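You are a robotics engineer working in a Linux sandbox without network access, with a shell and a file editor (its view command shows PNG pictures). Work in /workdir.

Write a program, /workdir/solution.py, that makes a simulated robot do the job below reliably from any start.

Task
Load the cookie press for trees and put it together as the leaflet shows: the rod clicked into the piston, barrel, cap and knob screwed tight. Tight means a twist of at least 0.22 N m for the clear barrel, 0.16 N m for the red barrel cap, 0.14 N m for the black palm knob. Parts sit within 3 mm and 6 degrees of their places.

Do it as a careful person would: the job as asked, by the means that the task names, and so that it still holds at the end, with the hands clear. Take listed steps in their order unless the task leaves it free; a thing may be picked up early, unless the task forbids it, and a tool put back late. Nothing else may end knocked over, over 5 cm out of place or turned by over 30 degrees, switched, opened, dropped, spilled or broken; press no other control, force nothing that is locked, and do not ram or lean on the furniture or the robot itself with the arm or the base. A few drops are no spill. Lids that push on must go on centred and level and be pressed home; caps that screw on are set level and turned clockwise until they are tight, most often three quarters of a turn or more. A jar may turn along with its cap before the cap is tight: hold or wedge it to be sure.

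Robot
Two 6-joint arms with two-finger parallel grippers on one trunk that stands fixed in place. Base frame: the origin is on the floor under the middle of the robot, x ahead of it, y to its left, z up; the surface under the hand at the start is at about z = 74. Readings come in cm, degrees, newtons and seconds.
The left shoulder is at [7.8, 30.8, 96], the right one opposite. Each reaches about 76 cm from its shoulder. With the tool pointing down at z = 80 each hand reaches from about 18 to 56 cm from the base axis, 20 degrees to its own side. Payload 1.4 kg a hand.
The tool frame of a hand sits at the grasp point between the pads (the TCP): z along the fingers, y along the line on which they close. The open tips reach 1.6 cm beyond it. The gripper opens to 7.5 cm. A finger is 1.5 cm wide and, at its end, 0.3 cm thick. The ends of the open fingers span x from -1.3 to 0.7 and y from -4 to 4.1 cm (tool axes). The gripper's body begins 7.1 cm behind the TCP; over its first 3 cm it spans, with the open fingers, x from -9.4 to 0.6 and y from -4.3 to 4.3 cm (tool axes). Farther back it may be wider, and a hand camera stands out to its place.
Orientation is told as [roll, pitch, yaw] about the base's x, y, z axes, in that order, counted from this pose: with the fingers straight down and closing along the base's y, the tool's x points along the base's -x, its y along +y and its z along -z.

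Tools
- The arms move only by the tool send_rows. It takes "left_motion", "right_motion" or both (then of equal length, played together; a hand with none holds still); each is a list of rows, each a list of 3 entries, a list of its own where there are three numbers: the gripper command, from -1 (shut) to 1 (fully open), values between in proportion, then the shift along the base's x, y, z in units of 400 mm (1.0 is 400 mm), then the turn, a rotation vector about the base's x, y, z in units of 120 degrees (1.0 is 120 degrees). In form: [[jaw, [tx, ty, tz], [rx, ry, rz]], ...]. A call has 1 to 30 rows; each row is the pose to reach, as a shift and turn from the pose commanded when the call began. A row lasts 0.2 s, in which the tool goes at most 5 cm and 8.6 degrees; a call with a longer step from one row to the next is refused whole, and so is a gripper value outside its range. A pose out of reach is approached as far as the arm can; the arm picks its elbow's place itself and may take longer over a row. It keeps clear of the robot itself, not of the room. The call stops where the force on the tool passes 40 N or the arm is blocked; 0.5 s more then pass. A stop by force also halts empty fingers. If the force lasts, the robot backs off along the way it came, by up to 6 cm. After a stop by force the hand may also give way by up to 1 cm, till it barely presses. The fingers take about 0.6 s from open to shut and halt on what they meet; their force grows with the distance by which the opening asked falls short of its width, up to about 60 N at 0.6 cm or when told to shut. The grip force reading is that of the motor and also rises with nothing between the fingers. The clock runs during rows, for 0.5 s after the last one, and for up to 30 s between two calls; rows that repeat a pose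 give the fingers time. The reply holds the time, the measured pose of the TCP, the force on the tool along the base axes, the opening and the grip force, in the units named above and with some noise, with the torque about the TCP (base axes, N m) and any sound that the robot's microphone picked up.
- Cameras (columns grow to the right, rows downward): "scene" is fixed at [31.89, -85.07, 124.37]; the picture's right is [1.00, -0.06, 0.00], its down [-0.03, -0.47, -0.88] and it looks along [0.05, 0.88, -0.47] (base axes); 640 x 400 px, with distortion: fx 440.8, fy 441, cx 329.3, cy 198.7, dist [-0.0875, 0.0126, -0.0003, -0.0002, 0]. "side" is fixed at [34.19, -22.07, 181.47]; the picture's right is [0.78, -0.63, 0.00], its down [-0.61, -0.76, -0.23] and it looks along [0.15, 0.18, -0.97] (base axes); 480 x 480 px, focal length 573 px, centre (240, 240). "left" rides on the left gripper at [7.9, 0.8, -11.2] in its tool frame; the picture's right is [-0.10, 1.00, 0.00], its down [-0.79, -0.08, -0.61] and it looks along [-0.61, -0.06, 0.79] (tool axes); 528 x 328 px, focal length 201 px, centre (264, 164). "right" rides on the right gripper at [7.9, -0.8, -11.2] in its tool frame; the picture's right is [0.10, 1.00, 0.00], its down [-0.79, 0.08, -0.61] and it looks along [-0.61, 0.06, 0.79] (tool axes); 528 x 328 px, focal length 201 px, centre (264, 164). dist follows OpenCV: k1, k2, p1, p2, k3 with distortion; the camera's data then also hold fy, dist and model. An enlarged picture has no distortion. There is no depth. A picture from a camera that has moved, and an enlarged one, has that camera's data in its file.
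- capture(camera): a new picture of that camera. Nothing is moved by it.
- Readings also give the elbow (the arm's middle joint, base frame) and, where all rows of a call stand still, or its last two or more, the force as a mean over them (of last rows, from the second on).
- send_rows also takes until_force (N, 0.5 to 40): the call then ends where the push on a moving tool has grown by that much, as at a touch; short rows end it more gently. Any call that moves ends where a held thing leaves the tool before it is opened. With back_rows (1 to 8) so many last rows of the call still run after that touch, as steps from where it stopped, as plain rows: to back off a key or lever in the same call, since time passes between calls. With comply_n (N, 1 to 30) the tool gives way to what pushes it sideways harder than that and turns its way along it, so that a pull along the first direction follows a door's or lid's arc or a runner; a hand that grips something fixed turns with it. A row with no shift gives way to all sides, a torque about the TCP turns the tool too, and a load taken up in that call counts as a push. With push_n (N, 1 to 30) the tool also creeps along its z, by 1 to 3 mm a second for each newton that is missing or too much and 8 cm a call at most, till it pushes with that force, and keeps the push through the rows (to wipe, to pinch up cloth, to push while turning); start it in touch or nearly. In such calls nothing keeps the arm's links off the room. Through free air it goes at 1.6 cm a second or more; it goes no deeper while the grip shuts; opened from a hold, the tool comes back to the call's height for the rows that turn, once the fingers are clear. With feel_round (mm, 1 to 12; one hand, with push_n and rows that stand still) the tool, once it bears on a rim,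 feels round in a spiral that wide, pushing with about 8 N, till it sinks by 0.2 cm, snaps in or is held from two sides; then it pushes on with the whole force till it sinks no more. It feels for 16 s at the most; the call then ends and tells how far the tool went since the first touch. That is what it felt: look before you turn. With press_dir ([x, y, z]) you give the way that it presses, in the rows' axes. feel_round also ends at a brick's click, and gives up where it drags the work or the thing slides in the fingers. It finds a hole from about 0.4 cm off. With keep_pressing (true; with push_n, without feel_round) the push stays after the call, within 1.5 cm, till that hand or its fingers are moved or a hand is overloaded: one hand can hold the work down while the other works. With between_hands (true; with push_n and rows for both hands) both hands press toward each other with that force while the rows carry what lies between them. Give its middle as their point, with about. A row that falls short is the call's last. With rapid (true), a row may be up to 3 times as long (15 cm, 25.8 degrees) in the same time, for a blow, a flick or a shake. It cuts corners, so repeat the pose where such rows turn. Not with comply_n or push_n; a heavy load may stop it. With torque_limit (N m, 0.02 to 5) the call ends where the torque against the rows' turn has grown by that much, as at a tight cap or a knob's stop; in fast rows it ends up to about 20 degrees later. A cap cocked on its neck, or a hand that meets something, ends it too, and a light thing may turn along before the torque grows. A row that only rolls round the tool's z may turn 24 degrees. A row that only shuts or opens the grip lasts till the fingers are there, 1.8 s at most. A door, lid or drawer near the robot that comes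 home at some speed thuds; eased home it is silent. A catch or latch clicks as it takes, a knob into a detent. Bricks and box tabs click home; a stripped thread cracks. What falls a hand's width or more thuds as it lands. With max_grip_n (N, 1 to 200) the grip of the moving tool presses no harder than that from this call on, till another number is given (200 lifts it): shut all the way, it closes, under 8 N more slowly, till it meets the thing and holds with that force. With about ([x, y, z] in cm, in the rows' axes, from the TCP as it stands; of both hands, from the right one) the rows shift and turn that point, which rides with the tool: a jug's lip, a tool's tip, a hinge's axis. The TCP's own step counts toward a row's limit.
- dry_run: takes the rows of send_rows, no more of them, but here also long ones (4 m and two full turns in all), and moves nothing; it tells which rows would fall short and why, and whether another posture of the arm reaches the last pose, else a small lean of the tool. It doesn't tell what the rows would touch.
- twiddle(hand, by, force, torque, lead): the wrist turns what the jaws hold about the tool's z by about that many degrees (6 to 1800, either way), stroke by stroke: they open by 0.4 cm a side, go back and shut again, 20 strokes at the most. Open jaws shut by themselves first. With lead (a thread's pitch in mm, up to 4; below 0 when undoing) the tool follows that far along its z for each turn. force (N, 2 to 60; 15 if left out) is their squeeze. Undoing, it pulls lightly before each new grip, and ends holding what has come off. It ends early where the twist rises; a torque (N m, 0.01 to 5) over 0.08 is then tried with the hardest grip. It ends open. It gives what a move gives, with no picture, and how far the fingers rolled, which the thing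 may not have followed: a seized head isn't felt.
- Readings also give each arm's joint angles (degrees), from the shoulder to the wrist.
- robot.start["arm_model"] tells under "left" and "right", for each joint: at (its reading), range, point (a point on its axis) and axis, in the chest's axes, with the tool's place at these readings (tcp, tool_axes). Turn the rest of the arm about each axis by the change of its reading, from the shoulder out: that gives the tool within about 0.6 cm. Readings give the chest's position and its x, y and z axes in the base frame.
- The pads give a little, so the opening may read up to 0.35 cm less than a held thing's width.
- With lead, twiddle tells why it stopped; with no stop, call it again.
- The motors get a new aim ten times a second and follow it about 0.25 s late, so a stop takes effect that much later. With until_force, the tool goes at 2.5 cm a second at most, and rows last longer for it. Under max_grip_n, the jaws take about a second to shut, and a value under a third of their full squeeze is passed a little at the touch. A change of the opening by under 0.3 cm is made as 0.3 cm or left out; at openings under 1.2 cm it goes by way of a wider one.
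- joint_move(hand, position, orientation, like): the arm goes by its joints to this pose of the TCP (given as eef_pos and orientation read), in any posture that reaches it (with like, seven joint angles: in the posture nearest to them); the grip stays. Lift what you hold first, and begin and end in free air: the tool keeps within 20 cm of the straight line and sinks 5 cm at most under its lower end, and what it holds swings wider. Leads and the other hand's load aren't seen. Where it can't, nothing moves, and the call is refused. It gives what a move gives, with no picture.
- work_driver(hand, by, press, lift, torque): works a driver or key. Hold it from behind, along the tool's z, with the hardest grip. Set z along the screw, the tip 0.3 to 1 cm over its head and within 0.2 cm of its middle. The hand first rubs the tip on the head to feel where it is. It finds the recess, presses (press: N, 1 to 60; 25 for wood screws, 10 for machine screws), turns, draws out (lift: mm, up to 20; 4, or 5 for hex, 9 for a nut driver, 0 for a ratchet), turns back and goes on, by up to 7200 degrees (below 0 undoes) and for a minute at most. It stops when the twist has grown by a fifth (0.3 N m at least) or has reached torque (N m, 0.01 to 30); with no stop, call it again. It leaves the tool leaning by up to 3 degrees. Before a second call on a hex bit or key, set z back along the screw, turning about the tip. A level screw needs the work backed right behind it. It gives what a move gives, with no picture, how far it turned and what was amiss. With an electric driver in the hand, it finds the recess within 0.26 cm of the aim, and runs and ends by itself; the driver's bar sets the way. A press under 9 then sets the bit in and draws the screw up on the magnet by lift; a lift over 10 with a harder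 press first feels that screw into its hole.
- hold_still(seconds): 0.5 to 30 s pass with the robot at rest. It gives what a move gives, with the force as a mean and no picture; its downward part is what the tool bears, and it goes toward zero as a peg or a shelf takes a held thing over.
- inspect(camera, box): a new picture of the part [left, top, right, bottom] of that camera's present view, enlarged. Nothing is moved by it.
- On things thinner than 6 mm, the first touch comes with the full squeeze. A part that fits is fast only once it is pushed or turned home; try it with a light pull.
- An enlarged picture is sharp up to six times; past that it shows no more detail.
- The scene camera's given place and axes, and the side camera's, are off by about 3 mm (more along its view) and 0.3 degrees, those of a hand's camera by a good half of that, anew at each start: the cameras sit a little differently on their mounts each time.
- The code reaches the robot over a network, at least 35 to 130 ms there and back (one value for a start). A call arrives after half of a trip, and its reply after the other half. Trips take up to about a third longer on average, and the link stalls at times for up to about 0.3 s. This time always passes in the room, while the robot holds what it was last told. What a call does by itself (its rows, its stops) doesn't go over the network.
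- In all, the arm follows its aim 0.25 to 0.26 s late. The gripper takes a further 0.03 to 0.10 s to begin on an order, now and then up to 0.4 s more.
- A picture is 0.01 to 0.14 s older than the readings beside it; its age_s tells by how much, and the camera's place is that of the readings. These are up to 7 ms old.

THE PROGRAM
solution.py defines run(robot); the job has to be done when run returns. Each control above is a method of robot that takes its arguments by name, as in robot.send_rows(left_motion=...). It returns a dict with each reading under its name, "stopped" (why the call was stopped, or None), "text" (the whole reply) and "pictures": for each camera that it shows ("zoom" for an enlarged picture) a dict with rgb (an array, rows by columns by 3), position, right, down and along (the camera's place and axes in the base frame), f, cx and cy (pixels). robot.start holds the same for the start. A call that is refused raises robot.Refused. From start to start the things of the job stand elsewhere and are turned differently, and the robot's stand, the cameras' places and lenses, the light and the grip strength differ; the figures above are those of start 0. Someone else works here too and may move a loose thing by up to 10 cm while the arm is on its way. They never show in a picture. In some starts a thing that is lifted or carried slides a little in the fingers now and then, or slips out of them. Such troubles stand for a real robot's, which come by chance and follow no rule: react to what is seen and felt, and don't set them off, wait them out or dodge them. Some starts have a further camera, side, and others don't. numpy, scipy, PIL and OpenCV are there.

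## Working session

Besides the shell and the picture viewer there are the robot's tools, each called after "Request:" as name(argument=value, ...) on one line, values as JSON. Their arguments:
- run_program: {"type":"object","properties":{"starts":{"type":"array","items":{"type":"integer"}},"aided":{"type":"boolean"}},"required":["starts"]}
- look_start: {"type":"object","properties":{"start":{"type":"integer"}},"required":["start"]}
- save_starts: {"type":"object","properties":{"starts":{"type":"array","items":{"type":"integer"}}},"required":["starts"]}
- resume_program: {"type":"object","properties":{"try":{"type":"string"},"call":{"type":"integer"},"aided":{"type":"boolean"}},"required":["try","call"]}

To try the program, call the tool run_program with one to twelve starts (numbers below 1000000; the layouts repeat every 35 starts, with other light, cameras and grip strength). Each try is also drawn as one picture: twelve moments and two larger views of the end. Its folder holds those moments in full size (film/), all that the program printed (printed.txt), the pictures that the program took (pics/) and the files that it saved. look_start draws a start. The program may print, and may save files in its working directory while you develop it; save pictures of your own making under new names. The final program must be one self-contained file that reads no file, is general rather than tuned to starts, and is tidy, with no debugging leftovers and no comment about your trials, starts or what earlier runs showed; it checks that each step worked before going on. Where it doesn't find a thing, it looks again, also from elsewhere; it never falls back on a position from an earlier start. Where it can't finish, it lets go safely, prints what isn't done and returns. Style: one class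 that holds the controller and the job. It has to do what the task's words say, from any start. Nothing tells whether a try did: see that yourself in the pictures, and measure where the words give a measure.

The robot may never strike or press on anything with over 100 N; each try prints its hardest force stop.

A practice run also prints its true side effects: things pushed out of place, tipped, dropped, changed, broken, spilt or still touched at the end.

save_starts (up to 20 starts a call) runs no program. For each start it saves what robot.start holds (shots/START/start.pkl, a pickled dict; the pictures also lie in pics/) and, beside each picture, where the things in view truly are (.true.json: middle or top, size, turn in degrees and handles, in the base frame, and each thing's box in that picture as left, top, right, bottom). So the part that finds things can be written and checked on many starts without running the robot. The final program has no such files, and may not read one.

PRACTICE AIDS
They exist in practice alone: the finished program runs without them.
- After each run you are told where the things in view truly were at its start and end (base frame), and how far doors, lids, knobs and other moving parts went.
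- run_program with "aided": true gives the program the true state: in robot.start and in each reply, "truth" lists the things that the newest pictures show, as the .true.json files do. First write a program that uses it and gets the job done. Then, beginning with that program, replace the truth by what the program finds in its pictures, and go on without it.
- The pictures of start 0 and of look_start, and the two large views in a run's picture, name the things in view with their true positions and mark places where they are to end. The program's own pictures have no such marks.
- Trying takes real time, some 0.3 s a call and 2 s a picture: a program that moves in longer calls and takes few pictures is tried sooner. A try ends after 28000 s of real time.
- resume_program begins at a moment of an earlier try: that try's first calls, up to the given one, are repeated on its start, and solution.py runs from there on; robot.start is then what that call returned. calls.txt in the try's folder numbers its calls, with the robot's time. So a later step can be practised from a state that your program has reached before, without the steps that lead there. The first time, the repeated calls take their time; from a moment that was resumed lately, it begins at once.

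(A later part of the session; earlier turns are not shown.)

```bash
cd /workdir && cat src/p1_head.py src/p2_fit.py src/p3_space.py
```

```text
"""Loads the cookie press for trees and puts it together as its leaflet shows.

Lengths are in cm and angles in radians unless a name says otherwise. A pose is a pair (p, R).
Every part is a body of revolution, with p in the middle of its foot and R[:, 2] along its axis.
One Kalman filter holds the poses of the parts and the errors of arms and cameras. It is fed by
fitting the parts' outlines to pictures, and all motion is planned in its corrected frame.
"""
from types import SimpleNamespace as Record

import cv2
import numpy as np
from scipy import ndimage
from scipy.spatial import ConvexHull, cKDTree
from scipy.spatial.transform import Rotation

DEG = np.pi / 180
UP = np.array([0.0, 0.0, 1.0])
TOOL_DOWN = np.diag([-1.0, 1.0, -1.0])
HANDS = ("left", "right")
TABLE_Z = 74.0
FULL_OPENING = 7.5
TIP = 1.6  # how far the fingertips reach beyond the TCP


class Trouble(Exception):
    """A step did not work out."""


# ---------------------------------------------------------------- geometry

def unit(v):
    v = np.asarray(v, float)
    return v / np.maximum(np.linalg.norm(v, axis=-1, keepdims=True), 1e-12)


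def dot(a, b):
    return (a * b).sum(-1)


def wrap(angle):
    return (angle + np.pi) % (2 * np.pi) - np.pi


def turn(vector):
    return Rotation.from_rotvec(vector).as_matrix()


def turn_vector(R):
    return Rotation.from_matrix(R).as_rotvec()


def skew(v):
    return np.array([[0, -v[2], v[1]], [v[2], 0, -v[0]], [-v[1], v[0], 0]])


def swing(a, b):
    """The smallest rotation that takes direction a to direction b."""
    axis = np.cross(a, b)
    return turn(unit(axis) * np.arctan2(np.linalg.norm(axis), a @ b))


def angle_between(a, b):
    return np.arctan2(np.linalg.norm(np.cross(a, b)), a @ b)


def heading(angle):
    return np.stack([np.cos(angle), np.sin(angle), np.zeros_like(angle)], -1)


def along(axis):
    """Some frame whose z lies along the axis."""
    z = unit(axis)
    x = unit(np.cross([0, 1, 0] if abs(z[1]) < 0.9 else [1, 0, 0], z))
    return np.stack([x, np.cross(z, x), z], 1)


def compose(a, b):
    return a[0] + a[1] @ b[0], a[1] @ b[1]


def invert(a):
    return -a[1].T @ a[0], a[1].T


def blend(a, b, share):
    return a[0] + share * (b[0] - a[0]), turn(share * turn_vector(b[1] @ a[1].T)) @ a[1]


def shifted(pose, shift):
    return pose[0] + shift, pose[1]


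def turned(pose, centre, R):
    return centre + R @ (pose[0] - centre), R @ pose[1]


def lever(arm):
    """Maps the small motion (shift, turn) of a frame to that of a point at the end of the arm."""
    M = np.eye(6)
    M[:3, 3:] = -skew(arm)
    return M


def both(R):
    return np.kron(np.eye(2), R)


# ---------------------------------------------------------------- the parts

def solid(profile, rims, sides, colour, clear=False):
    """A body of revolution. The profile lists (radius, height) round its cross section; rims
    are the corners that show as circles, sides the segments that show as outlines."""
    profile = np.array(profile, float)
    radius, height = profile.max(0)
    cells = np.zeros((int(height / 0.02) + 3, int(radius / 0.02) + 3), np.uint8)
    cv2.fillPoly(cells, [np.round(profile / 0.02 + [0, 1]).astype(np.int32)], 1)
    cells = cv2.erode(cells, np.ones((5, 5), np.uint8))
    return Record(profile=profile, rims=rims, sides=sides, colour=colour, clear=clear,
                  radius=radius, height=height, cells=cells > 0)


DISC = [(0, 0), (2.45, 0), (2.535, 0.11), (2.53, 0.3), (0, 0.3)]
SHAPES = {
    "ring": solid([(2.126, 0), (2.9, 0), (2.9, 1.2), (2.97, 1.2), (2.97, 2.6), (2.7, 2.6),
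                   (2.6, 2.45), (2.6, 1.2), (2.126, 1.2)], [4, 5, 8], [], None),
    "disc": solid(DISC, [2, 3], [], "green"),
    "barrel": solid([(2.35, 0), (2.57, 0), (2.57, 10), (2.35, 10)], [1, 2], [1], None, True),
    "dough": solid([(0, 0), (1.85, 0), (2.1, 0.25), (2.1, 7.35), (1.85, 7.6), (0, 7.6)],
                   [1, 2, 3, 4], [2], "tan"),
    "piston": solid([(0, 0), (2.15, 0), (2.23, 0.14), (2.23, 0.74), (2.15, 0.8), (1, 0.8),
                     (1, 2.2), (0.75, 2.2), (0.622, 2.08), (0.622, 0.8), (0, 0.8)],
                    [2, 3, 6, 8], [2, 5], "white"),
    "rod": solid([(0, 0), (0.6, 0), (0.6, 9.85), (0.395, 9.85), (0.395, 10.9), (0.3, 11), (0, 11)],
                 [1, 2, 4], [1, 3], None),
    "cap": solid([(2.6, 0), (2.97, 0), (3, 1.2), (2.9, 1.6), (0.646, 2.1), (0.646, 1.3),
                  (2.6, 1.3)], [1, 2, 3, 4], [1], "red"),
    "collar": solid([(0.635, 0), (1.105, 0), (1.105, 2.4), (0.75, 2.4), (0.635, 2.3)],
                    [1, 2, 4], [1], "orange"),
    "knob": solid([(0, 0), (1.174, 0), (1.993, 1.32), (2.062, 1.98), (1.797, 2.617), (0, 2.9)],
                  [1, 2, 4], [1, 2, 3], "black"),
    "star": solid(DISC, [2, 3], [], "tan"),
    "heart": solid(DISC, [2, 3], [], "pink"),
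    "coaster": solid([(0, 0), (4.1, 0), (4.183, 0.2), (4.2, 0.52), (4.1, 0.7), (0, 0.7)],
                     [2, 3], [], "white"),
    "holder": solid([(0, 0), (2.5, 0), (2.5, 3), (0.75, 3), (0.75, 0.6), (0, 0.6)],
                    [1, 2], [1], "tan"),
}


def within(shape, points):
    """Which points, given in the body's frame, lie inside it."""
    row = np.clip((points[..., 2] / 0.02 + 1.5).astype(int), 0, shape.cells.shape[0] - 1)
    column = (np.hypot(points[..., 0], points[..., 1]) / 0.02 + 0.5).astype(int)
    return shape.cells[row, np.minimum(column, shape.cells.shape[1] - 1)]


def blocked(shape, points, eye):
    """Which points the body hides from the eye, all in the body's frame."""
    rays = unit(eye - points)
    middle = np.array([0, 0, shape.height / 2]) - points
    reach = np.hypot(shape.radius, shape.height / 2)
    nearest = dot(middle, rays)
    near = np.flatnonzero((dot(middle, middle) - nearest ** 2 < reach ** 2) & (nearest > -reach))
    depth = nearest[near, None] + np.arange(-reach, reach, 0.1)
    inside = within(shape, points[near, None] + depth[..., None] * rays[near, None])
    hidden = np.zeros(len(points), bool)
    hidden[near] = (inside & (depth > 0.1)).any(1)
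    return hidden


def outline(shape, eye, step):
    """Points on the edges that the body shows to the eye and their tangents, in its frame."""
    points, tangents = [], []
    for radius, height in shape.profile[shape.rims]:
        a = np.linspace(0, 2 * np.pi, max(12, int(2 * np.pi * radius / step)), endpoint=False)
        points.append(radius * heading(a) + height * UP)
        tangents.append(heading(a + np.pi / 2))
    for k in shape.sides:
        (r0, z0), (r1, z1) = shape.profile[k:k + 2]
        cosine = (r0 + (r1 - r0) * (eye[2] - z0) / (z1 - z0)) / max(np.hypot(*eye[:2]), 1e-6)
        for sign in (1, -1) if abs(cosine) < 1 else ():
            out = heading(np.arctan2(eye[1], eye[0]) + sign * np.arccos(cosine))
            start, run = r0 * out + z0 * UP, (r1 - r0) * out + (z1 - z0) * UP
            count = max(1, int(abs(z1 - z0) / step))
            points.append(start + (np.arange(count)[:, None] + 0.5) / count * run)
            tangents.append(np.tile(unit(run), (count, 1)))
    points, tangents = np.vstack(points), np.vstack(tangents)
    seen = np.ones(len(points), bool) if shape.clear else ~blocked(shape, points, eye)
    return points[seen], tangents[seen]


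# ---------------------------------------------------------------- the gripper

def slab(*sections):
    """Face planes of the convex block through the sections (z, x from, x to, y from, y to)."""
    corners = [(x, y, z) for z, x0, x1, y0, y1 in sections for x in (x0, x1) for y in (y0, y1)]
    return np.unique(ConvexHull(corners).equations.round(6), axis=0)


FINGER = slab((1.75, -0.8, 0.9, -0.12, 0.45), (-5, -9.4, 1, -0.12, 2.3), (-7.1, -9.4, 1, -0.12, 2.3))
PALM = slab((-6.8, -9.6, 0.8, -5.5, 5.5), (-10, -9.6, 0.8, -5.5, 5.5))
WRIST = slab((-10, -7.6, -1.2, -3.2, 3.2), (-28, -9, 0, -4.5, 4.5))


def pierced(block, points, eye):
    """Which lines from the points to the eye pass through the convex block."""
    start = points @ block[:, :3].T + block[:, 3]
    slope = (eye @ block[:, :3].T + block[:, 3]) - start
    meet = -start / np.where(abs(slope) < 1e-9, 1e-9, slope)
    enter = np.where(slope < 0, meet, 0).max(1)
    leave = np.where(slope >= 0, meet, 1).min(1)
    return np.maximum(enter, 0) < np.minimum(leave, 1)


# ---------------------------------------------------------------- the arms' kinematics

def arm_geometry(model, chest):
    """Link lengths and joint limits, for joint angles as solve_joints counts them."""
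    used = [0, 1, 3, 4, 5, 6]
    point, axis = np.array(model["point"])[used] + chest, np.array(model["axis"])[used]
    tcp, axes = np.array(model["tcp"]) + chest, turn(turn_vector(np.array(model["tool_axes"]).T))
    wrist = point[5] + axis[5] * ((point[4] - point[5]) @ axis[5])
    arm = Record(foot=np.r_[point[0, :2], point[1, 2]], tcp=axes.T @ (tcp - wrist),
                 shoulder=np.linalg.norm((point[1] - point[0])[:2]),
                 upper=np.linalg.norm(point[2] - point[1]),
                 fore=np.linalg.norm(point[3] - point[2]),
                 drop=np.linalg.norm(wrist - point[3]))
    angles = solve_joints(arm, tcp, axes)[0]
    sign = np.sign(dot(linkage(arm, angles).axes, axis))
    ends = (np.array(model["range"])[used] - np.array(model["at"])[used, None]) * DEG
    arm.limits = np.sort(angles[:, None] + sign[:, None] * ends, axis=1)
    return arm


def solve_joints(arm, p, R):
    """Joint angles for one or many tool poses, and the reach that is left over."""
    z = R[..., 2]
    wrist = p - R @ arm.tcp - arm.foot
    azimuth = np.arctan2(wrist[..., 1], wrist[..., 0])
    out, hinge = heading(azimuth), heading(azimuth + np.pi / 2)
    side_axis = unit(np.cross(z, hinge))
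    drop = np.cross(hinge, side_axis)
    span = wrist - arm.drop * drop - arm.shoulder * out
    length = np.linalg.norm(span, axis=-1)
    cosine = (length ** 2 - arm.upper ** 2 - arm.fore ** 2) / (2 * arm.upper * arm.fore)
    elbow = np.arccos(np.clip(cosine, -1, 1))
    shoulder = (np.arctan2(dot(span, out), span[..., 2])
                - np.arctan2(arm.fore * np.sin(elbow), arm.upper + arm.fore * np.cos(elbow)))
    pitch = wrap(np.arctan2(dot(drop, out), drop[..., 2]) - shoulder - elbow)
    side = np.arctan2(dot(z, np.cross(side_axis, drop)), dot(z, drop))
    roll = np.arctan2(dot(R[..., 1], side_axis), dot(R[..., 1], np.cross(side_axis, z)))
    return np.stack([azimuth, shoulder, elbow, pitch, side, roll], -1), arm.upper + arm.fore - length


def linkage(arm, angles):
    """The tool pose, and each joint's axis and a point on it, for one or many sets of angles."""
    a = [angles[..., k, None] for k in range(6)]
    out, hinge = heading(angles[..., 0]), heading(angles[..., 0] + np.pi / 2)

    def link(angle):
        return np.sin(angle) * out + np.cos(angle) * UP

    foot = arm.foot + 0 * out
    shoulder = foot + arm.shoulder * out
    elbow = shoulder + arm.upper * link(a[1])
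    knuckle = elbow + arm.fore * link(a[1] + a[2])
    drop = link(a[1] + a[2] + a[3])
    wrist = knuckle + arm.drop * drop
    side_axis = np.cross(drop, hinge)
    z = np.cos(a[4]) * drop + np.sin(a[4]) * np.cross(side_axis, drop)
    y = np.cos(a[5]) * np.cross(side_axis, z) + np.sin(a[5]) * side_axis
    R = np.stack([np.cross(y, z), y, z], -1)
    return Record(p=wrist + R @ arm.tcp, R=R,
                  axes=np.stack([UP + 0 * out, hinge, hinge, hinge, side_axis, z], -2),
                  points=np.stack([foot, shoulder, elbow, knuckle, wrist, wrist], -2))


def weight_torques(chain):
    """Roughly what the arm's own weight puts on each joint, in N m."""
    _, shoulder, elbow, knuckle, wrist, _ = np.moveaxis(chain.points, -2, 0)
    loads = [(1, 12, (shoulder + elbow) / 2), (2, 10, (elbow + knuckle) / 2),
             (3, 5, wrist), (5, 8, wrist + 4.6 * chain.R[..., 2])]
    return sum(dot(np.cross(at[..., None, :] - chain.points, -UP), chain.axes)
               * (np.arange(6) <= last) * newtons / 100 for last, newtons, at in loads)


# An arm's errors: offset, sag per N m and play of each joint, then shift and turn of its foot.
PLAY = np.array([0.1, 0.1, 0.15, 0.25, 0.25, 0.3]) * DEG
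ARM_SPREAD = np.r_[np.array([0.8, 0.8, 0.8, 3, 3, 3]) * DEG,
                   np.array([0, 0.05, 0.08, 0.4, 0.6, 0.1]) * DEG,
                   PLAY, [0.5] * 3, [0.25 * DEG] * 3]
ARM_TYPICAL = np.r_[np.zeros(6), np.array([0, 0.07, 0.1, 0.8, 1.3, 0]) * DEG, np.zeros(12)]


def joint_errors(arm, angles):
    torques = weight_torques(linkage(arm, angles))
    return arm.error[:6] + arm.error[6:12] * torques + arm.error[12:18], torques


def true_tool(arm, angles):
    """Where the tool truly is at these joint readings, and how the arm's errors move it."""
    errors, torques = joint_errors(arm, angles)
    chain = linkage(arm, angles + errors)
    pose = shifted(turned((chain.p, chain.R), arm.foot, turn(arm.error[21:])), arm.error[18:21])
    joints = np.vstack([np.cross(chain.axes, chain.p - chain.points).T, chain.axes.T])
    return pose, np.hstack([joints, joints * torques, joints, lever(chain.p - arm.foot)])


def joint_readings(arm, p, R):
    """What the joints read when the tool truly is at one or many poses, and the spare reach."""
    back = turn(-arm.error[21:])
    true, spare = solve_joints(arm, (p - arm.error[18:21] - arm.foot) @ back.T + arm.foot, back @ R)
    return true - joint_errors(arm, true - joint_errors(arm, true)[0])[0], spare


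GIVE = np.array([0.72, 0.79, 0.82, 6.5, 7, 5.7]) * DEG  # how far each joint yields per N m


def pressing(arm, angles, force):
    """The joint readings to ask for so that the tool, held up at these, pushes with a pure force."""
    chain = linkage(arm, angles)
    return angles + GIVE * (np.cross(chain.axes, chain.p[..., None, :] - chain.points) @ force) / 100


# ---------------------------------------------------------------- fitting outlines to pictures

def as_view(picture):
    """A picture freed of distortion, with a toned copy whose noise is alike in dark and light."""
    rgb, f = np.asarray(picture["rgb"], np.uint8), picture["f"]
    centre = np.array([picture["cx"], picture["cy"]]) - 0.5
    distortion = np.array(picture.get("dist", np.zeros(5)), float)
    if distortion.any():
        rgb = cv2.undistort(rgb, np.array([[f, 0, centre[0]], [0, f, centre[1]], UP]), distortion)
    axes = np.stack([picture["right"], picture["down"], picture["along"]], 1)
    return Record(rgb=rgb, f=f, centre=centre, size=np.array(rgb.shape[1::-1]), bulge=distortion[0],
                  pose=(np.array(picture["position"], float), turn(turn_vector(axes))),
                  tone=cv2.GaussianBlur(16 * np.sqrt(rgb.astype(np.float32) + 8), (0, 0), 0.8))


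def project(view, points):
    local = (points - view.pose[0]) @ view.pose[1]
    return view.centre + view.f * local[..., :2] / np.maximum(local[..., 2:], 0.1)


def framed(view, points, border=3):
    pixels = project(view, points)
    return ((pixels > border) & (pixels < view.size - 1 - border)).all(-1)


def nudged(pose, motion):
    return pose[0] + motion[:3], turn(motion[3:6]) @ pose[1]


def visible_outline(view, shape, pose, hidden, count):
    """About so many outline points in the body's frame, less those that can't be seen."""
    step = (2 * np.pi * shape.profile[shape.rims, 0].sum() + 2 * shape.height) / count
    points, tangents = outline(shape, (view.pose[0] - pose[0]) @ pose[1], step)
    world = points @ pose[1].T + pose[0]
    seen = framed(view, world) & ~hidden(world)
    return Record(points=points[seen], tangents=tangents[seen], share=seen.mean())


def edge_model(view, edges, pose):
    """Pixels and normals of outline points, and their motion as the body shifts, turns, swells."""
    arms = edges.points @ pose[1].T
    local = (arms + pose[0] - view.pose[0]) @ view.pose[1]
    depth, axes = np.maximum(local[:, 2:], 0.1), view.pose[1].T
    slope = (axes[:2] - (local[:, :2] / depth)[..., None] * axes[2]) * (view.f / depth)[..., None]
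    outward = unit(edges.points * [1, 1, 0]) @ pose[1].T
    direction = unit(dot(slope, (edges.tangents @ pose[1].T)[:, None]))
    return Record(pixels=view.centre + view.f * local[:, :2] / depth,
                  normals=direction[:, ::-1] * [1, -1],
                  motion=np.concatenate([slope, np.cross(arms[:, None], slope),
                                         slope @ outward[..., None]], 2))


def nearest_edges(view, pixels, normals, reach):
    """Offset along each normal to the likeliest edge, and the contrast of that edge."""
    offsets = np.arange(-reach - 1.5, reach + 1.6, 0.5)
    profile = 0
    for side in (-1.5, 0, 1.5):
        at = (pixels + side * normals[:, ::-1] * [1, -1])[:, None] + offsets[:, None] * normals[:, None]
        profile = profile + cv2.remap(view.tone, at.astype(np.float32), None, cv2.INTER_LINEAR,
                                      borderMode=cv2.BORDER_REPLICATE) / 3
    slope = np.linalg.norm(profile[:, 2:] - profile[:, :-2], axis=2)
    before, here, after, offsets = slope[:, :-2], slope[:, 1:-1], slope[:, 2:], offsets[2:-2]
    merit = ((here >= before) & (here > after)) * np.minimum(here, 25)
    best = np.arange(len(pixels)), (merit * np.exp(-1.4 * (offsets / reach) ** 2)).argmax(1)
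    bend = np.minimum(before[best] - 2 * here[best] + after[best], -1e-6)
    return offsets[best[1]] + 0.25 * np.clip((before[best] - after[best]) / bend, -1, 1), merit[best]


def edge_maps(view, blur):
    """How strongly an edge runs near each second pixel, for eight directions of its normal."""
    gx, gy = (cv2.Sobel(view.tone, cv2.CV_32F, *order) / 8 for order in ((1, 0), (0, 1)))
    xx, xy, yy = (cv2.pyrDown(dot(a, b)) for a, b in ((gx, gx), (gx, gy), (gy, gy)))
    maps = []
    for c, s in heading(np.arange(8) * np.pi / 8)[:, :2].astype(np.float32):
        strength = np.sqrt(np.clip(c * c * xx + 2 * c * s * xy + s * s * yy, 0, 64)) / 8
        maps.append(cv2.GaussianBlur(strength, (0, 0), blur / 2) * max(1, blur / 3))
    return np.pad(maps - 0.8 * np.mean(maps, 0), ((0, 0), (1, 1), (1, 1)))


def likely_motions(view, model, prior):
    """A few distinct small motions under which the outline lies near edges of the picture."""
    root = np.linalg.cholesky(prior)
    motion = model.motion[..., :6] @ root
    spread = np.sqrt((motion ** 2).sum((1, 2)).mean())
    if spread < 1.5:
        return [np.zeros(6)]
    random = np.random.default_rng(0)
    maps = edge_maps(view, np.clip(spread / 8, 1.2, 6))
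    bins = np.round(np.arctan2(*model.normals.T[::-1]) * 8 / np.pi).astype(int) % 8
    draws = 1.4 * random.standard_normal((2500, 6))
    for scatter in (0.4, 0.2, None):
        at = ((model.pixels + np.tensordot(draws, motion, (1, 2))) / 2 + 1.5).astype(int)
        at = np.clip(at, 0, np.array(maps.shape[:0:-1]) - 1)
        merit = 120 * maps[bins, at[..., 1], at[..., 0]].mean(1) - dot(draws, draws) / 2
        draws = draws[np.argsort(-merit)]
        if scatter:
            draws = np.repeat(draws[:60], 20, 0) + scatter * random.standard_normal((1200, 6))
    across, chosen = dot(motion.transpose(2, 0, 1), model.normals), []
    while len(draws) and len(chosen) < 3:
        chosen.append(root @ draws[0])
        draws = draws[((draws - draws[0]) @ across).std(1) > 2]
    return chosen + [np.zeros(6)]


def refine(view, edges, pose, prior, motion):
    """Pulls the outline onto the nearest edges; tells how well it fits and what it measures."""
    firmness = np.diag([0.0] * 6 + [1 / 0.012 ** 2])
    stiffness = firmness + np.pad(np.linalg.inv(prior), (0, 1))
    motion = np.r_[motion, 0]
    for reach in (7, 5, 4, 3, 2.5):
        model = edge_model(view, edges, nudged(pose, motion))
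        rows = dot(model.motion.transpose(2, 0, 1), model.normals).T
        start = model.pixels + model.normals * rows[:, 6:] * motion[6]
        offsets, contrast = nearest_edges(view, start, model.normals, reach)
        values = offsets + rows @ motion
        for _ in range(4):
            misses = values - rows @ motion
            weights = np.clip(contrast / 8, 0, 1) / (1 + (4 * misses / reach) ** 2) * 150 / len(rows)
            info, pull = rows.T @ (rows * weights[:, None]), rows.T @ (weights * values)
            motion = np.linalg.solve(info + stiffness, pull)
    support = np.mean(np.clip((contrast - 1.5) / 3, 0, 1) * np.exp(-(misses / 1.2) ** 2))
    info = info + firmness
    return Record(motion=motion[:6], support=support, surprise=motion @ stiffness @ motion,
                  info=info[:6, :6] - np.outer(info[6, :6], info[6, :6]) / info[6, 6],
                  pull=pull[:6] - info[6, :6] * pull[6] / info[6, 6])


def fit_outline(view, shape, pose, prior, hidden):
    """The best fit of a body near its expected pose, or None if too little of it is in sight."""
    prior = prior + 1e-7 * np.eye(6)
    few = visible_outline(view, shape, pose, hidden, 200)
    if few.share < 0.3:
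        return None
    fits = [refine(view, few, pose, prior, motion)
            for motion in likely_motions(view, edge_model(view, few, pose), prior)]
    motion = max(fits, key=lambda fit: 80 * fit.support - fit.surprise / 2).motion
    many = visible_outline(view, shape, nudged(pose, motion), hidden, 600)
    return refine(view, many, pose, prior, motion) if many.share > 0.3 else None


def as_measurement(fit, sight_line):
    """Rows, values and noise by which a fit measures the body's motion against the camera."""
    strength, directions = np.linalg.eigh(fit.info)
    root, directions = np.sqrt(strength[strength > 0.01]), directions.T[strength > 0.01]
    rows = root[:, None] * directions
    floor = np.diag([0.01 ** 2] * 3 + [(0.25 * DEG) ** 2] * 3)
    floor[:3, :3] += np.outer(sight_line, sight_line) * 0.002 ** 2
    return rows, directions @ fit.pull / root, np.eye(len(root)) + rows @ floor @ rows.T


# ---------------------------------------------------------------- room to move

def hand_spheres(opening):
    """Spheres (x, y, z, radius) that fill the gripper, in the tool's frame."""
    spheres = [(x, y, -8.3, 1.3) for x in (-8.2, -5.6, -3.2, -0.6) for y in (-4, -2, 0, 2, 4)]
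    spheres += [(-4.4, 0, z, 3.3) for z in (-11.5, -14, -16.6, -19)]
    spheres += [(x, 0, -12, 1) for x in (0, 2, 4, 6)] + [(8.9, y, -12.3, 1.8) for y in (-0.8, 0.8)]
    for z in (1.45, 0.8, 0, -1, -2, -3, -4, -5, -6.5):
        back = np.interp(z, [-5, -4, -2, 0, TIP], [-9.5, -6.8, -3.8, -2, -0.5])
        r = np.interp(z, [-5, TIP], [1.1, 0.15])
        for x in np.linspace(back + r, 0.7 - r, int(2 - back / 1.4)):
            spheres += [(x, side * (opening / 2 + r), z, r) for side in (1, -1)]
    return np.array(spheres)


def body_spheres(shape, pose):
    """Small spheres all round a body."""
    rim = (shape.radius - 0.3) * heading(np.arange(10) * np.pi / 5)
    heights = np.linspace(0.15, shape.height - 0.15, int(2 + shape.height / 2))
    points = (rim + heights[:, None, None] * UP).reshape(-1, 3)
    return np.c_[points @ pose[1].T + pose[0], np.full(len(points), 0.3)]


def arm_spheres(arm, angles, carried):
    """Centres and radii of the spheres on the tool and along the links, for many joint readings."""
    chain = linkage(arm, angles + joint_errors(arm, angles)[0])
    _, shoulder, elbow, knuckle, wrist, _ = np.moveaxis(chain.points, -2, 0)
    links = [a + share * (b - a) for a, b, count in ((elbow, knuckle, 6), (elbow, shoulder, 2))
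             for share in np.linspace(0.4 if count == 2 else 0, 0.6 if count == 2 else 1, count)]
    links += [wrist + 6.5 * chain.axes[:, 4]]
    centres = np.concatenate([chain.p[:, None] + carried[:, :3] @ chain.R.transpose(0, 2, 1),
                              np.stack(links, 1)], 1)
    centres = (centres - arm.foot) @ turn(arm.error[21:]).T + arm.foot + arm.error[18:21]
    return centres, np.r_[carried[:, 3], [4.3] * len(links)]


def box(centre, axes, half):
    return Record(centre=np.array(centre, float), axes=axes, half=np.array(half, float))


def cylinder(shape, pose):
    return box(pose[0] + pose[1][:, 2] * shape.height / 2, pose[1], [shape.radius, shape.height / 2])


def distance(solid, points):
    """Signed distance from a box, or from a cylinder if it has only two half sizes."""
    local = abs((points - solid.centre) @ solid.axes)
    if len(solid.half) == 2:
        local = np.stack([np.hypot(local[..., 0], local[..., 1]), local[..., 2]], -1)
    over = local - solid.half
    return np.sqrt((np.maximum(over, 0) ** 2).sum(-1)) + np.minimum(over.max(-1), 0)


TORSO = box([0, 0, 45], np.eye(3), [13.5, 40, 47.5])


def other_hand(hand):
    return HANDS[1 - HANDS.index(hand)]


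def gripped(height, depth, tilt):
    """A part's pose in the tool's frame. Its axis at this height lies so deep beyond the TCP,
    and the fingers lean from straight down that axis by the tilt, in degrees, camera first."""
    R = TOOL_DOWN @ turn([0, tilt * DEG, 0])
    return depth * UP - height * R[:, 2], R
```

```bash
cd /workdir && cat src/p4_core.py src/p5_route.py src/p6_grasp.py
```

```text
# ---------------------------------------------------------------- the controller and the job

class CookiePress:
    """Finds the parts, keeps track of them and puts the press together with both arms."""

    def __init__(self, robot):
        self.robot = robot
        self.cov = np.zeros((0, 0))
        self.arms, self.frames, self.fixtures = {}, {}, []
        for hand in HANDS:
            arm = arm_geometry(robot.start["arm_model"][hand], robot.start["chest position"])
            arm.error, arm.slot = ARM_TYPICAL.copy(), self.new_slot(ARM_SPREAD)
            arm.angles, arm.jaw, arm.held = None, 1.0, None
            self.arms[hand] = arm
        self.note(robot.start)
        for camera, picture in robot.start["pictures"].items():
            view = as_view(picture)
            if camera in HANDS:
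                mount = compose(invert(self.arms[camera].read), view.pose)
                self.add(camera + " camera", camera, mount, [0.18] * 3 + [0.2 * DEG] * 3)
            else:
                self.add(camera + " camera", None, view.pose, [0.4] * 3 + [0.3 * DEG] * 3)
            frame = self.frames[camera + " camera"]
            frame.mount, frame.view = frame.pose, view

    # ---- the filter

    def new_slot(self, spread):
        size = len(self.cov)
        self.cov = np.pad(self.cov, (0, len(spread)))
        self.cov[size:, size:] = np.diag(np.square(spread))
        return slice(size, len(self.cov))

    def add(self, name, parent, pose, spread):
        """Starts to track a frame afresh; its pose and spread are given in its parent's frame."""
        slot = self.frames[name].slot if name in self.frames else self.new_slot(spread)
        self.cov[slot], self.cov[:, slot] = 0, 0
        self.frames[name] = Record(parent=parent, pose=pose, slot=slot, shape=SHAPES.get(name))
        self.loosen(name, spread)

    def loosen(self, name, spread):
        slot = self.frames[name].slot
        self.cov[slot, slot] += np.diag(np.square(spread))

    def locate(self, name):
        """A frame's pose in the room, and how small changes of the filter's state move it."""
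        jacobian = np.zeros((6, len(self.cov)))
        if name is None:
            return (np.zeros(3), np.eye(3)), jacobian
        if name in HANDS:
            arm = self.arms[name]
            pose, jacobian[:, arm.slot] = true_tool(arm, arm.angles)
            return pose, jacobian
        frame = self.frames[name]
        base, jacobian = self.locate(frame.parent)
        pose = compose(base, frame.pose)
        jacobian = lever(pose[0] - base[0]) @ jacobian
        jacobian[:, frame.slot] += both(base[1])
        return pose, jacobian

    def pose(self, name):
        return self.locate(name)[0]

    def relation(self, name, other):
        """How the filter's state moves a frame against another one, in the room's axes."""
        (pose, jacobian), (base, base_jacobian) = self.locate(name), self.locate(other)
        return jacobian - lever(pose[0] - base[0]) @ base_jacobian

    def attach(self, name, parent):
        """From now on the frame moves with this parent."""
        frame, base = self.frames[name], self.pose(parent)
        change = np.eye(len(self.cov))
        change[frame.slot] = both(base[1].T) @ self.relation(name, parent)
        frame.pose, frame.parent = compose(invert(base), self.pose(name)), parent
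        self.cov = change @ self.cov @ change.T

    def correct(self, rows, values, noise):
        """Takes in the measurement that rows times the state's error comes to these values."""
        gain = np.linalg.solve(rows @ self.cov @ rows.T + noise, rows @ self.cov).T
        self.cov = self.cov - gain @ rows @ self.cov
        self.cov = (self.cov + self.cov.T) / 2
        change = gain @ values
        for arm in self.arms.values():
            arm.error += change[arm.slot]
        for frame in self.frames.values():
            frame.pose = nudged(frame.pose, change[frame.slot])

    def note(self, reply):
        """Keeps a reply's readings; the play in an arm that has moved is partly new."""
        self.reading = reply
        for hand, arm in self.arms.items():
            R = Rotation.from_euler("xyz", reply[hand + "_orientation"], degrees=True).as_matrix()
            arm.read = np.array(reply[hand + "_eef_pos"], float), R @ TOOL_DOWN
            arm.opening = reply[hand + "_gripper_width"]
            arm.force = np.array(reply[hand + "_contact_force"], float)
            angles, before = solve_joints(arm, *arm.read)[0], arm.angles
            moved = 0 if before is None else abs(angles - before).max()
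            if moved > 0.15 * DEG:
                play = arm.slot.start + np.arange(12, 18)
                kept = 0.92 * np.exp(-moved / (20 * DEG))
                arm.error[12:18] *= kept
                self.cov[play] *= kept
                self.cov[:, play] *= kept
                self.cov[play, play] += (1 - kept ** 2) * PLAY ** 2
            arm.angles = angles

    # ---- looking

    def parts(self):
        return [name for name, frame in self.frames.items() if frame.shape]

    def hidden(self, eye, points, name):
        """Which points other parts or the robot hide from the eye."""
        covered = np.zeros(len(points), bool)
        for other in self.parts():
            if other != name and not SHAPES[other].clear:
                p, R = self.pose(other)
                covered |= blocked(SHAPES[other], (points - p) @ R, (eye - p) @ R)
        for hand, arm in self.arms.items():
            p, R = self.pose(hand)
            local, local_eye = (points - p) @ R, (eye - p) @ R
            covered |= pierced(PALM, local, local_eye) | pierced(WRIST, local, local_eye)
            for mirror in ([1, 1, 1], [1, -1, 1]):
                inner = [0, arm.opening / 2, 0]
                covered |= pierced(FINGER, local * mirror - inner, local_eye * mirror - inner)
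        return covered

    def snap(self, camera, window=None):
        """A new picture, whole or of a window, placed where its camera truly is."""
        if window is None:
            picture = self.robot.capture(camera=camera)["pictures"][camera]
        else:
            picture = self.robot.inspect(camera=camera, box=window)["pictures"]["zoom"]
        view = as_view(picture)
        view.camera = camera + " camera"
        if camera in HANDS:
            read = compose(view.pose, invert(self.frames[view.camera].mount))
            self.arms[camera].angles = solve_joints(self.arms[camera], *read)[0]
        view.pose = self.pose(view.camera)
        return view

    def close_up(self, camera, name):
        """An enlarged picture of a part, or None if the camera can't see enough of it."""
        view, pose = self.frames[camera + " camera"].view, self.pose(name)
        view.pose = self.pose(camera + " camera")
        edges = visible_outline(view, SHAPES[name], pose,
                                lambda points: self.hidden(view.pose[0], points, name), 120)
        if edges.share < 0.35:
            return None
        relation, model = self.relation(name, camera + " camera"), edge_model(view, edges, pose)
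        motion = model.motion[..., :6] @ relation
        margin = 2 + 2.5 * np.sqrt(dot(motion @ self.cov, motion).mean(0))
        offsets = model.pixels - view.centre
        pixels = view.centre + offsets * (1 + view.bulge * dot(offsets, offsets)[:, None] / view.f ** 2)
        low, high = pixels.min(0) - margin, pixels.max(0) + margin
        extra = np.maximum(view.size / 6 - (high - low), 0) / 2
        window = np.r_[np.maximum(low - extra, 0), np.minimum(high + extra, view.size)]
        return self.snap(camera, [int(round(edge)) for edge in window])

    def measure(self, view, name):
        """Fits a part to a picture and, if it fits well, corrects the filter by it."""
        view.pose, pose = self.pose(view.camera), self.pose(name)
        relation = self.relation(name, view.camera)
        fit = fit_outline(view, SHAPES[name], pose, relation @ self.cov @ relation.T,
                          lambda points: self.hidden(view.pose[0], points, name))
        self.last_fit = fit
        if fit is None or fit.support < 0.4 or fit.surprise > 30:
            return False
        rows, values, noise = as_measurement(fit, pose[0] - view.pose[0])
        self.correct(rows @ relation, values, noise)
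        return True

    def look(self, camera, name):
        view = self.close_up(camera, name)
        return view is not None and self.measure(view, name)

    # ---- moving

    def play(self, hand, poses, start, **options):
        """Sends tool poses, as the arm reads them, as rows counted from the start pose."""
        arm = self.arms[hand]
        while poses:
            rows = []
            for p, R in poses[:30]:
                shift, spin = (p - start[0]) / 40, turn_vector(R @ start[1].T) / (120 * DEG)
                if np.linalg.norm(spin) > 1.4:
                    break
                rows.append([float(arm.jaw), shift.tolist(), spin.tolist()])
            self.note(self.robot.send_rows(**{hand + "_motion": rows}, **options))
            if self.reading["stopped"]:
                return False
            start, poses = poses[len(rows) - 1], poses[len(rows):]
        return True

    def follow(self, hand, path, pace, **options):
        """Goes through closely spaced joint readings by about pace cm a row. False if stopped."""
        arm = self.arms[hand]
        chain = linkage(arm, path)
        start = chain.p[0], chain.R[0]
        turns = np.linalg.norm(turn_vector(chain.R[1:] @ chain.R[:-1].transpose(0, 2, 1)), axis=1)
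        steps = np.maximum(np.linalg.norm(np.diff(chain.p, axis=0), axis=1) / pace, turns / (7.5 * DEG))
        progress = np.r_[0, np.cumsum(steps + 1e-9)]
        rows = np.arange(int(progress[-1] + 2.5))
        speed = np.minimum(np.minimum(rows + 1, rows[::-1] + 1) / 2.2, 1)
        marks = np.cumsum(speed) / speed.sum() * progress[-1]
        chain = linkage(arm, np.stack([np.interp(marks, progress, a) for a in path.T], 1))
        return self.play(hand, list(zip(chain.p, chain.R)), start, **options)

    def line(self, hand, start, goal, count=12):
        """Joint readings and spare reach along the straight way between two true poses."""
        p, R = zip(*(blend(start, goal, share) for share in np.linspace(0, 1, count)))
        return joint_readings(self.arms[hand], np.array(p), np.array(R))

    def glide(self, hand, goal, pace=2.0, **options):
        return self.follow(hand, self.line(hand, self.pose(hand), goal)[0], pace, **options)

    def shift(self, hand, by, pace=2.0, **options):
        return self.glide(hand, shifted(self.pose(hand), by), pace, **options)

    def settle(self, hand, goal, tolerance=0.06, way=UP):
        """Works against the joints' friction till the tool is at the goal, above all across the way."""
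        for _ in range(7):
            miss = goal[0] - self.pose(hand)[0]
            if np.linalg.norm(miss - way * (miss @ way) * 0.6) < tolerance:
                break
            self.glide(hand, goal)

    def set_jaw(self, hand, opening, force=None):
        """Opens or shuts the fingers where the hand stands."""
        arm = self.arms[hand]
        arm.jaw = 2 * min(opening, FULL_OPENING) / FULL_OPENING - 1
        self.play(hand, [arm.read] * 2, arm.read, **({"max_grip_n": force} if force else {}))

    # ---- keeping clear

    def carried(self, hand, opening=None):
        """The spheres of a gripper and of what it holds, in the tool's frame."""
        arm = self.arms[hand]
        spheres = hand_spheres(arm.opening if opening is None else opening)
        if arm.held:
            return np.vstack([spheres, body_spheres(SHAPES[arm.held], self.frames[arm.held].pose)])
        return spheres

    def clearance(self, hand, path, carried, ignore=()):
        """The least gap that the arm leaves to its surroundings at each of these joint readings."""
        centres, radii = arm_spheres(self.arms[hand], path, carried)
        gaps = np.minimum(2 * (centres[..., 2] - radii - TABLE_Z), 6)
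        solids = [cylinder(SHAPES[name], self.pose(name)) for name in self.parts()
                  if name not in ignore and self.frames[name].parent != hand]
        for solid in solids + self.fixtures + [TORSO]:
            reach = np.linalg.norm(solid.half) + 5 + radii
            near = np.square(centres - solid.centre).sum(-1) < reach ** 2
            gaps[near] = np.minimum(gaps[near], distance(solid, centres[near]) - radii[near.nonzero()[1]])
        other = other_hand(hand)
        others, sizes = arm_spheres(self.arms[other], self.arms[other].angles[None], self.carried(other))
        apart, nearest = cKDTree(others[0]).query(centres, distance_upper_bound=14)
        return np.minimum(gaps, apart - np.r_[sizes, 0][nearest] - radii).min(1)

    def leeway(self, hand, angles, spare):
        """How far joint readings stay from the ends of their ranges and of the reach, in degrees."""
        low, high = self.arms[hand].limits.T
        return np.minimum(np.minimum(angles - low, high - angles).min(-1) / DEG, 6 * (spare - 0.4))

    def route(self, hand, goal):
        """The joint readings on a short way to the goal that keeps well clear of everything."""
        arm, start = self.arms[hand], self.pose(hand)
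        low, high = arm.limits.T + [[3 * DEG], [-3 * DEG]]
        low[2] = 15 * DEG
        carried, end = self.carried(hand), joint_readings(arm, *goal)[0]
        best = None
        for lift, inward in ((None, 0), (0, 0), (4, 0), (8, 0), (13, 0), (19, 0), (6, 8), (13, 8),
                             (20, 8), (13, 16), (24, 16)):
            stops = [arm.angles, end]
            if lift is not None:
                height = max(start[0][2], goal[0][2]) + lift
                tops = [shifted(pose, (height - pose[0][2]) * UP
                                + inward * unit((arm.foot - pose[0]) * [1, 1, 0]))
                        for pose in (start, goal)]
                over = np.vstack([self.line(hand, start, tops[0], 4)[0][1:],
                                  self.line(hand, tops[1], goal, 4)[0][:-1]])
                stops[1:1] = np.clip(over, low, high)
            path = np.vstack([np.linspace(a, b, int(abs(b - a).max() / (2.5 * DEG)) + 1, endpoint=False)
                              for a, b in zip(stops, stops[1:])] + [end])
            gaps = self.clearance(hand, path, carried)
            gone = np.r_[0, np.cumsum(np.linalg.norm(np.diff(linkage(arm, path).p, axis=0), axis=1))]
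            wanted = np.minimum(np.minimum(gaps[0] + gone / 4, gaps[-1] + (gone[-1] - gone) / 4), 3)
            lack = np.maximum(wanted - gaps, 0).max()
            cost = gone[-1] + 40 * lack + 1000 * (gaps.min() < min(0.5, gaps[0] - 0.1, gaps[-1] - 0.1))
            if best is None or cost < best[0]:
                best = cost, path
            if lack < 0.05:
                break
        if best[0] > 1000:
            raise Trouble(f"the {hand} arm finds no free way")
        return best[1]

    def travel(self, hand, goal):
        pace = 3.5 if self.arms[hand].held else 4.7
        if not self.follow(hand, self.route(hand, goal), pace):
            raise Trouble(f"the {hand} arm was stopped on its way: {self.reading['stopped']}")

    # ---- taking and setting down

    def stance(self, hand, pose, hold, carried, rise, ignore):
        """The best way to have a part at this pose with this hold, of all turns about its axis:
        its merit and the tool's pose in the part's frame. The hand comes down to it by the rise."""
        spins = turn(np.outer(np.arange(0, 360, 7.5) * DEG, UP))
        grip = invert(hold)
        p, R = pose[0] + pose[1] @ spins @ grip[0], pose[1] @ spins @ grip[1]
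        stages = [joint_readings(self.arms[hand], p + share * rise * UP, R) for share in (0, 0.4, 1)]
        leeway = np.min([self.leeway(hand, *stage) for stage in stages], 0)
        usable = np.flatnonzero(leeway > 2)
        if not len(usable):
            return -np.inf, None
        gap = np.min([self.clearance(hand, angles[usable], carried, ignore) for angles, _ in stages], 0)
        merit = (np.where(gap > 0.1, 2 * np.sqrt(np.clip(gap, 0, 2.5)), -np.inf)
                 + np.minimum(leeway[usable], 20) / 10 - abs(stages[0][0][usable, 4:]).sum(1) / 3)
        return merit.max(), turned(grip, np.zeros(3), spins[usable[merit.argmax()]])
```

```bash
cd /workdir && cat dev.py ex.py solution.py build.py lg
```

```text
import os
os.environ.setdefault('OPENBLAS_NUM_THREADS','1')
import pickle,time,sys,traceback
import numpy as np, cv2
cv2.setNumThreads(1)
import press
from press import *
np.set_printoptions(precision=2,suppress=True,linewidth=170)
NAMES={'foot ring':'ring','green tree disc':'disc','dough log':'dough','white piston':'piston','orange stop collar':'collar','clear barrel':'barrel','steel rod':'rod','red barrel cap':'cap','black palm knob':'knob','yellow star disc':'star','pink heart disc':'heart','white coaster':'coaster','leaflet':'leaflet'}
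def truth_pose(t):
    S=SHAPES[NAMES[t['name']]]; c=np.array(t['centre'],float)
    if t['tilt']>45: ax=heading(np.radians(t['yaw']))
    else: ax=UP; c[2]=t['foot_top_z'][0]+S.height/2
    return c-ax*S.height/2,along(ax)
class Proxy:
    def __init__(s,robot,n=0):
        s.r=robot; s.start=robot.start; s.Refused=robot.Refused; s.n=n; s.f=open('log.txt','w',buffering=1); s.truth={}; s.t=robot.start.get('time_s',0)
        s.keep(robot.start)
    def keep(s,r):
        for t in r.get('truth') or []: s.truth[NAMES.get(t['name'],t['name'])]=t
    def log(s,*a): print(*a,file=s.f)
    def __getattr__(s,name):
        def call(**kw):
            try: r=getattr(s.r,name)(**kw)
            except s.Refused as e:
                s.log('REFUSED',name,e); raise
            s.n+=1; s.keep(r); s.t=r.get('time_s',s.t)
            if name not in('capture','inspect'):
                h=kw.get('hand') or ('left' if 'left_motion' in kw else 'right')
                m=kw.get(h+'_motion'); o={k:v for k,v in kw.items() if 'motion' not in k}
                extra={k:v for k,v in r.items() if not k.startswith(('left','right','chest')) and k not in('text','pictures','truth','time_s','stopped','stops so far')}
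                if h+'_eef_pos' in r:
                    s.log('#%d t%.0f %s %s'%(s.n,s.t,name[:4],h[0]),('n%d j%.2f d%s'%(len(m),m[-1][0],np.array(m[-1][1])*40) if m else ''),o or '','p',r[h+'_eef_pos'],'F',r[h+'_contact_force'],'T',r[h+'_wrist_torque'],'w',r[h+'_gripper_width'],'g',r[h+'_grasp_force'],r['stopped'] or '',extra or '')
                if os.environ.get('VERB') or s.__dict__.get('verbose'): s.log('    TEXT',[l for l in r['text'].split('\n') if not l.startswith(('left','right','chest','time_s','truth'))])
            return r
        return call
class Dev(press.CookiePress):
    overlays=True
    def __init__(s,robot):
        super().__init__(Proxy(robot)); os.makedirs('ov',exist_ok=True)
    @classmethod
    def resume(cls,robot,path):
        s=cls.__new__(cls); d=pickle.load(open(path,'rb')); n=d.pop('_n'); s.__dict__.update(d); s.robot=Proxy(robot,n); os.makedirs('ov',exist_ok=True)
        for k,f in s.frames.items(): f.shape=SHAPES.get(k)
        return s
    def log(s,*a): s.robot.log(*a)
    def checkpoint(s,tag):
        d={k:v for k,v in s.__dict__.items() if k!='robot'}; d['_n']=s.robot.n
        pickle.dump(d,open('ck_%s.pkl'%tag,'wb')); s.log('CHECKPOINT',tag,'call',s.robot.n); print('ck',tag,s.robot.n)
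    def from_truth(s):
        for n,t in s.robot.truth.items():
            if n in SHAPES: s.add(n,None,truth_pose(t),[.06,.06,.02,.002,.002,.02])
        if 'rod' in s.frames: s.add('holder',None,(s.pose('rod')[0]-.6*UP,np.eye(3)),[.1,.1,.02,.002,.002,.02])
    def show(s,name):
        p,R=s.pose(name); t=s.robot.truth.get(name); c=p+R[:,2]*SHAPES[name].height/2
        return '%s c%s tilt %.1f'%(name,c,angle_between(R[:,2],UP)/DEG)+(' true %s tilt %s yaw %s'%(t['centre'],t['tilt'],t['yaw']) if t else '')
    def draw(s,view,names,tag):
        im=view.rgb.copy(); view.pose=s.pose(view.camera)
        for name in names:
            pose=s.pose(name); e=visible_outline(view,SHAPES[name],pose,lambda p:s.hidden(view.pose[0],p,name),260)
            for x,y in np.round(project(view,e.points@pose[1].T+pose[0])).astype(int): im[y:y+1,x:x+1]=(0,255,0) if name!='disc' else (255,0,255)
        cv2.putText(im,tag,(3,im.shape[0]-6),0,.45,(255,255,0),1)
        cv2.imwrite('ov/%03d_%s.png'%(s.robot.n,names[0] if names else 'x'),im[...,::-1])
    def measure(s,view,name):
        t=time.process_time(); ok=super().measure(view,name); f=s.last_fit
        tag='%s %s '%(view.camera[:5],name)+('none' if f is None else 'sup %.2f sur %.0f'%(f.support,f.surprise))+('' if ok else ' REJECT')
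        s.log('  @%d'%s.robot.n,tag,'' if f is None else 'd%s r%s'%(f.motion[:3],f.motion[3:]/DEG),s.show(name),'%.2fs'%(time.process_time()-t))
        if s.overlays:
            old=s.frames[name].pose
            if not ok and f is not None:
                base=s.pose(s.frames[name].parent); s.frames[name].pose=compose(invert(base),nudged(s.pose(name),f.motion))
            s.draw(view,[name],tag); s.frames[name].pose=old
        return ok
def tool(yaw,tilt=0):
    return turn(UP*yaw*DEG)@turn([0,-tilt*DEG,0])@TOOL_DOWN
from dev import *
class Ex(Dev):
    def hold(s,hand,name,opening=0,force=60):
        s.set_jaw(hand,opening,force)
        s.attach(name,hand); s.arms[hand].held=name; s.loosen(name,[.1,.15,.1,2*DEG,2*DEG,2*DEG])
    def let_go(s,hand,opening):
        name=s.arms[hand].held; s.attach(name,None); s.arms[hand].held=None; s.set_jaw(hand,opening)
        s.loosen(name,[.15,.15,.15,2*DEG,2*DEG,2*DEG])
    def put(s,name,pose,spread=(.1,.1,.05,.01,.01,.01)): s.add(name,None,pose,spread)
    def aim(s,hand,target):
        p,R=s.pose(s.arms[hand].held); pose=turned(s.pose(hand),p,swing(R[:,2],UP)); return shifted(pose,target-p)
    def rel(s,name):
        p,R=s.frames[name].pose; s.log('   in hand',name,p,'axis',R[:,2])
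    def warm(s):
        for cam in HANDS:
            v=s.snap(cam)
            for name in ('disc','heart','cap','coaster','piston','dough','collar','knob','ring','barrel'): s.measure(v,name)
    def shot(s,c,half=(70,44),cam='scene'):
        v=s.frames[cam+' camera'].view; v.pose=s.pose(cam+' camera'); u=project(v,np.array(c,float))
        return s.snap(cam,[int(x) for x in np.r_[np.maximum(u-half,0),np.minimum(u+half,v.size)]])
    def park(s,h):
        sg=1 if h=='left' else -1
        s.travel(h,(np.array([26,sg*38,100.]),tool(sg*20)))
    def take(s,name,holds,opening,force,rise=5,hands=HANDS,ignore=(),flip=False):
        best=(-np.inf,)
        p,R=s.pose(name); poses=[(p,R)]+([(p+R[:,2]*SHAPES[name].height,R@np.diag([1,-1,-1.]))] if flip else [])
        for h in hands:
          for pose in poses:
            for k,hd in enumerate(holds):
                m,g=s.stance(h,pose,hd,hand_spheres(opening),rise,(name,)+tuple(ignore))
                if m-.3*k>best[0]: best=(m-.3*k,h,g,k,pose)
        s.log('TAKE',name,best[0],best[1:2],best[3:4]); _,h,g,_,pose=best
        if s.frames[name].parent is None: s.frames[name].pose=pose
        goal=lambda z=0: shifted(compose(s.pose(name),g),z*UP)
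        s.set_jaw(h,opening); s.travel(h,goal(rise)); s.look(h,name); s.look('scene',name)
        s.glide(h,goal(1)); s.look(h,name); s.glide(h,goal(),.6); s.settle(h,goal(),.08 if name=='disc' else .15)
        s.hold(h,name,0,force); s.look(h,name); s.rel(name); s.shift(h,rise*UP); s.look(h,name); s.rel(name)
        return h
    def bring(s,h,target,rise=4,ignore=()):
        name=s.arms[h].held; pose=(target,np.eye(3))
        m,g=s.stance(h,pose,s.frames[name].pose,hand_spheres(s.arms[h].opening),rise,ignore); s.log('BRING',name,m)
        s.travel(h,shifted(compose(pose,g),rise*UP)); s.look(h,name); s.rel(name)
    def off(s,name,base='ring'):
        p,R=s.pose(name); s.log('   OFF',name,p-s.pose(base)[0],'tilt %.1f'%(angle_between(R[:,2],UP)/DEG))
    def at(s,z,base='ring'): return s.pose(base)[0]+z*UP
    def tr(s,*names):
        s.snap('side'); s.log('   TRUE',*['%s %s t%s y%s |'%(n,s.robot.truth[n]['centre'],s.robot.truth[n]['tilt'],s.robot.truth[n]['yaw']) for n in names])
    def spin(s,h,name,deg,dz=0,**kw):
        c=s.pose(name)[0]; a=s.pose(h); n=int(abs(deg)/4)+2
        p,R=zip(*[shifted(turned(a,c,turn(UP*deg*DEG*k)),dz*k*UP) for k in np.linspace(0,1,n)])
        return s.follow(h,joint_readings(s.arms[h],np.array(p),np.array(R))[0],3,**kw)
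    def stroke(s,h,name,deg,push,pieces=1,**kw):
        arm=s.arms[h]; c=s.pose(name)[0]; a=s.pose(h); n=int(abs(deg)/4/pieces)*pieces+1
        p,R=zip(*[turned(a,c,turn(UP*deg*DEG*k)) for k in np.linspace(0,1,n)])
        free=joint_readings(arm,np.array(p),np.array(R))[0]; load=pressing(arm,free,-push*UP)
        s.follow(h,np.linspace(free[0],load[0],6),2.5); m=(n-1)//pieces
        for k in range(pieces):
            ok=s.follow(h,load[k*m:k*m+m+1],3,**kw); s.tr(name,'ring')
            if not ok: s.log('STOPPED'); return False
        s.follow(h,np.linspace(load[-1],free[-1],6),2.5); return True
import sys; sys.path.insert(0,'/workdir')
from ex import *
def run(robot):
    s=Ex.resume(robot,'/workdir/runs/013_start0/ck_barrel_top.pkl'); h='left'; arm=s.arms[h]
    for j in range(9):
        s.stroke(h,'barrel',-180,20,3)
        s.let_go(h,6.4); s.spin(h,'barrel',180); s.put('barrel',(s.pose('barrel')[0],np.eye(3)),[.2]*3+[.01]*3); s.look(h,'barrel')
        s.settle(h,(s.pose('barrel')[0]+9*UP,tool(20)),.15); s.hold(h,'barrel',0,60); s.checkpoint('s%d'%j)
import glob,sys
open('/workdir/press.py','w').write(''.join(open(f).read() for f in sorted(glob.glob('/workdir/src/p*.py'))))
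#!/bin/bash
grep -v " none " $1/log.txt | sed -e 's/ d\[[^]]*\] r\[[^]]*\]//' -e 's/ 0\.[0-9]*s$//' -e 's/the force on the tool changed by as much as was/FORCE/' | cut -c1-${3:-190} | tail -n +${2:-1}
```

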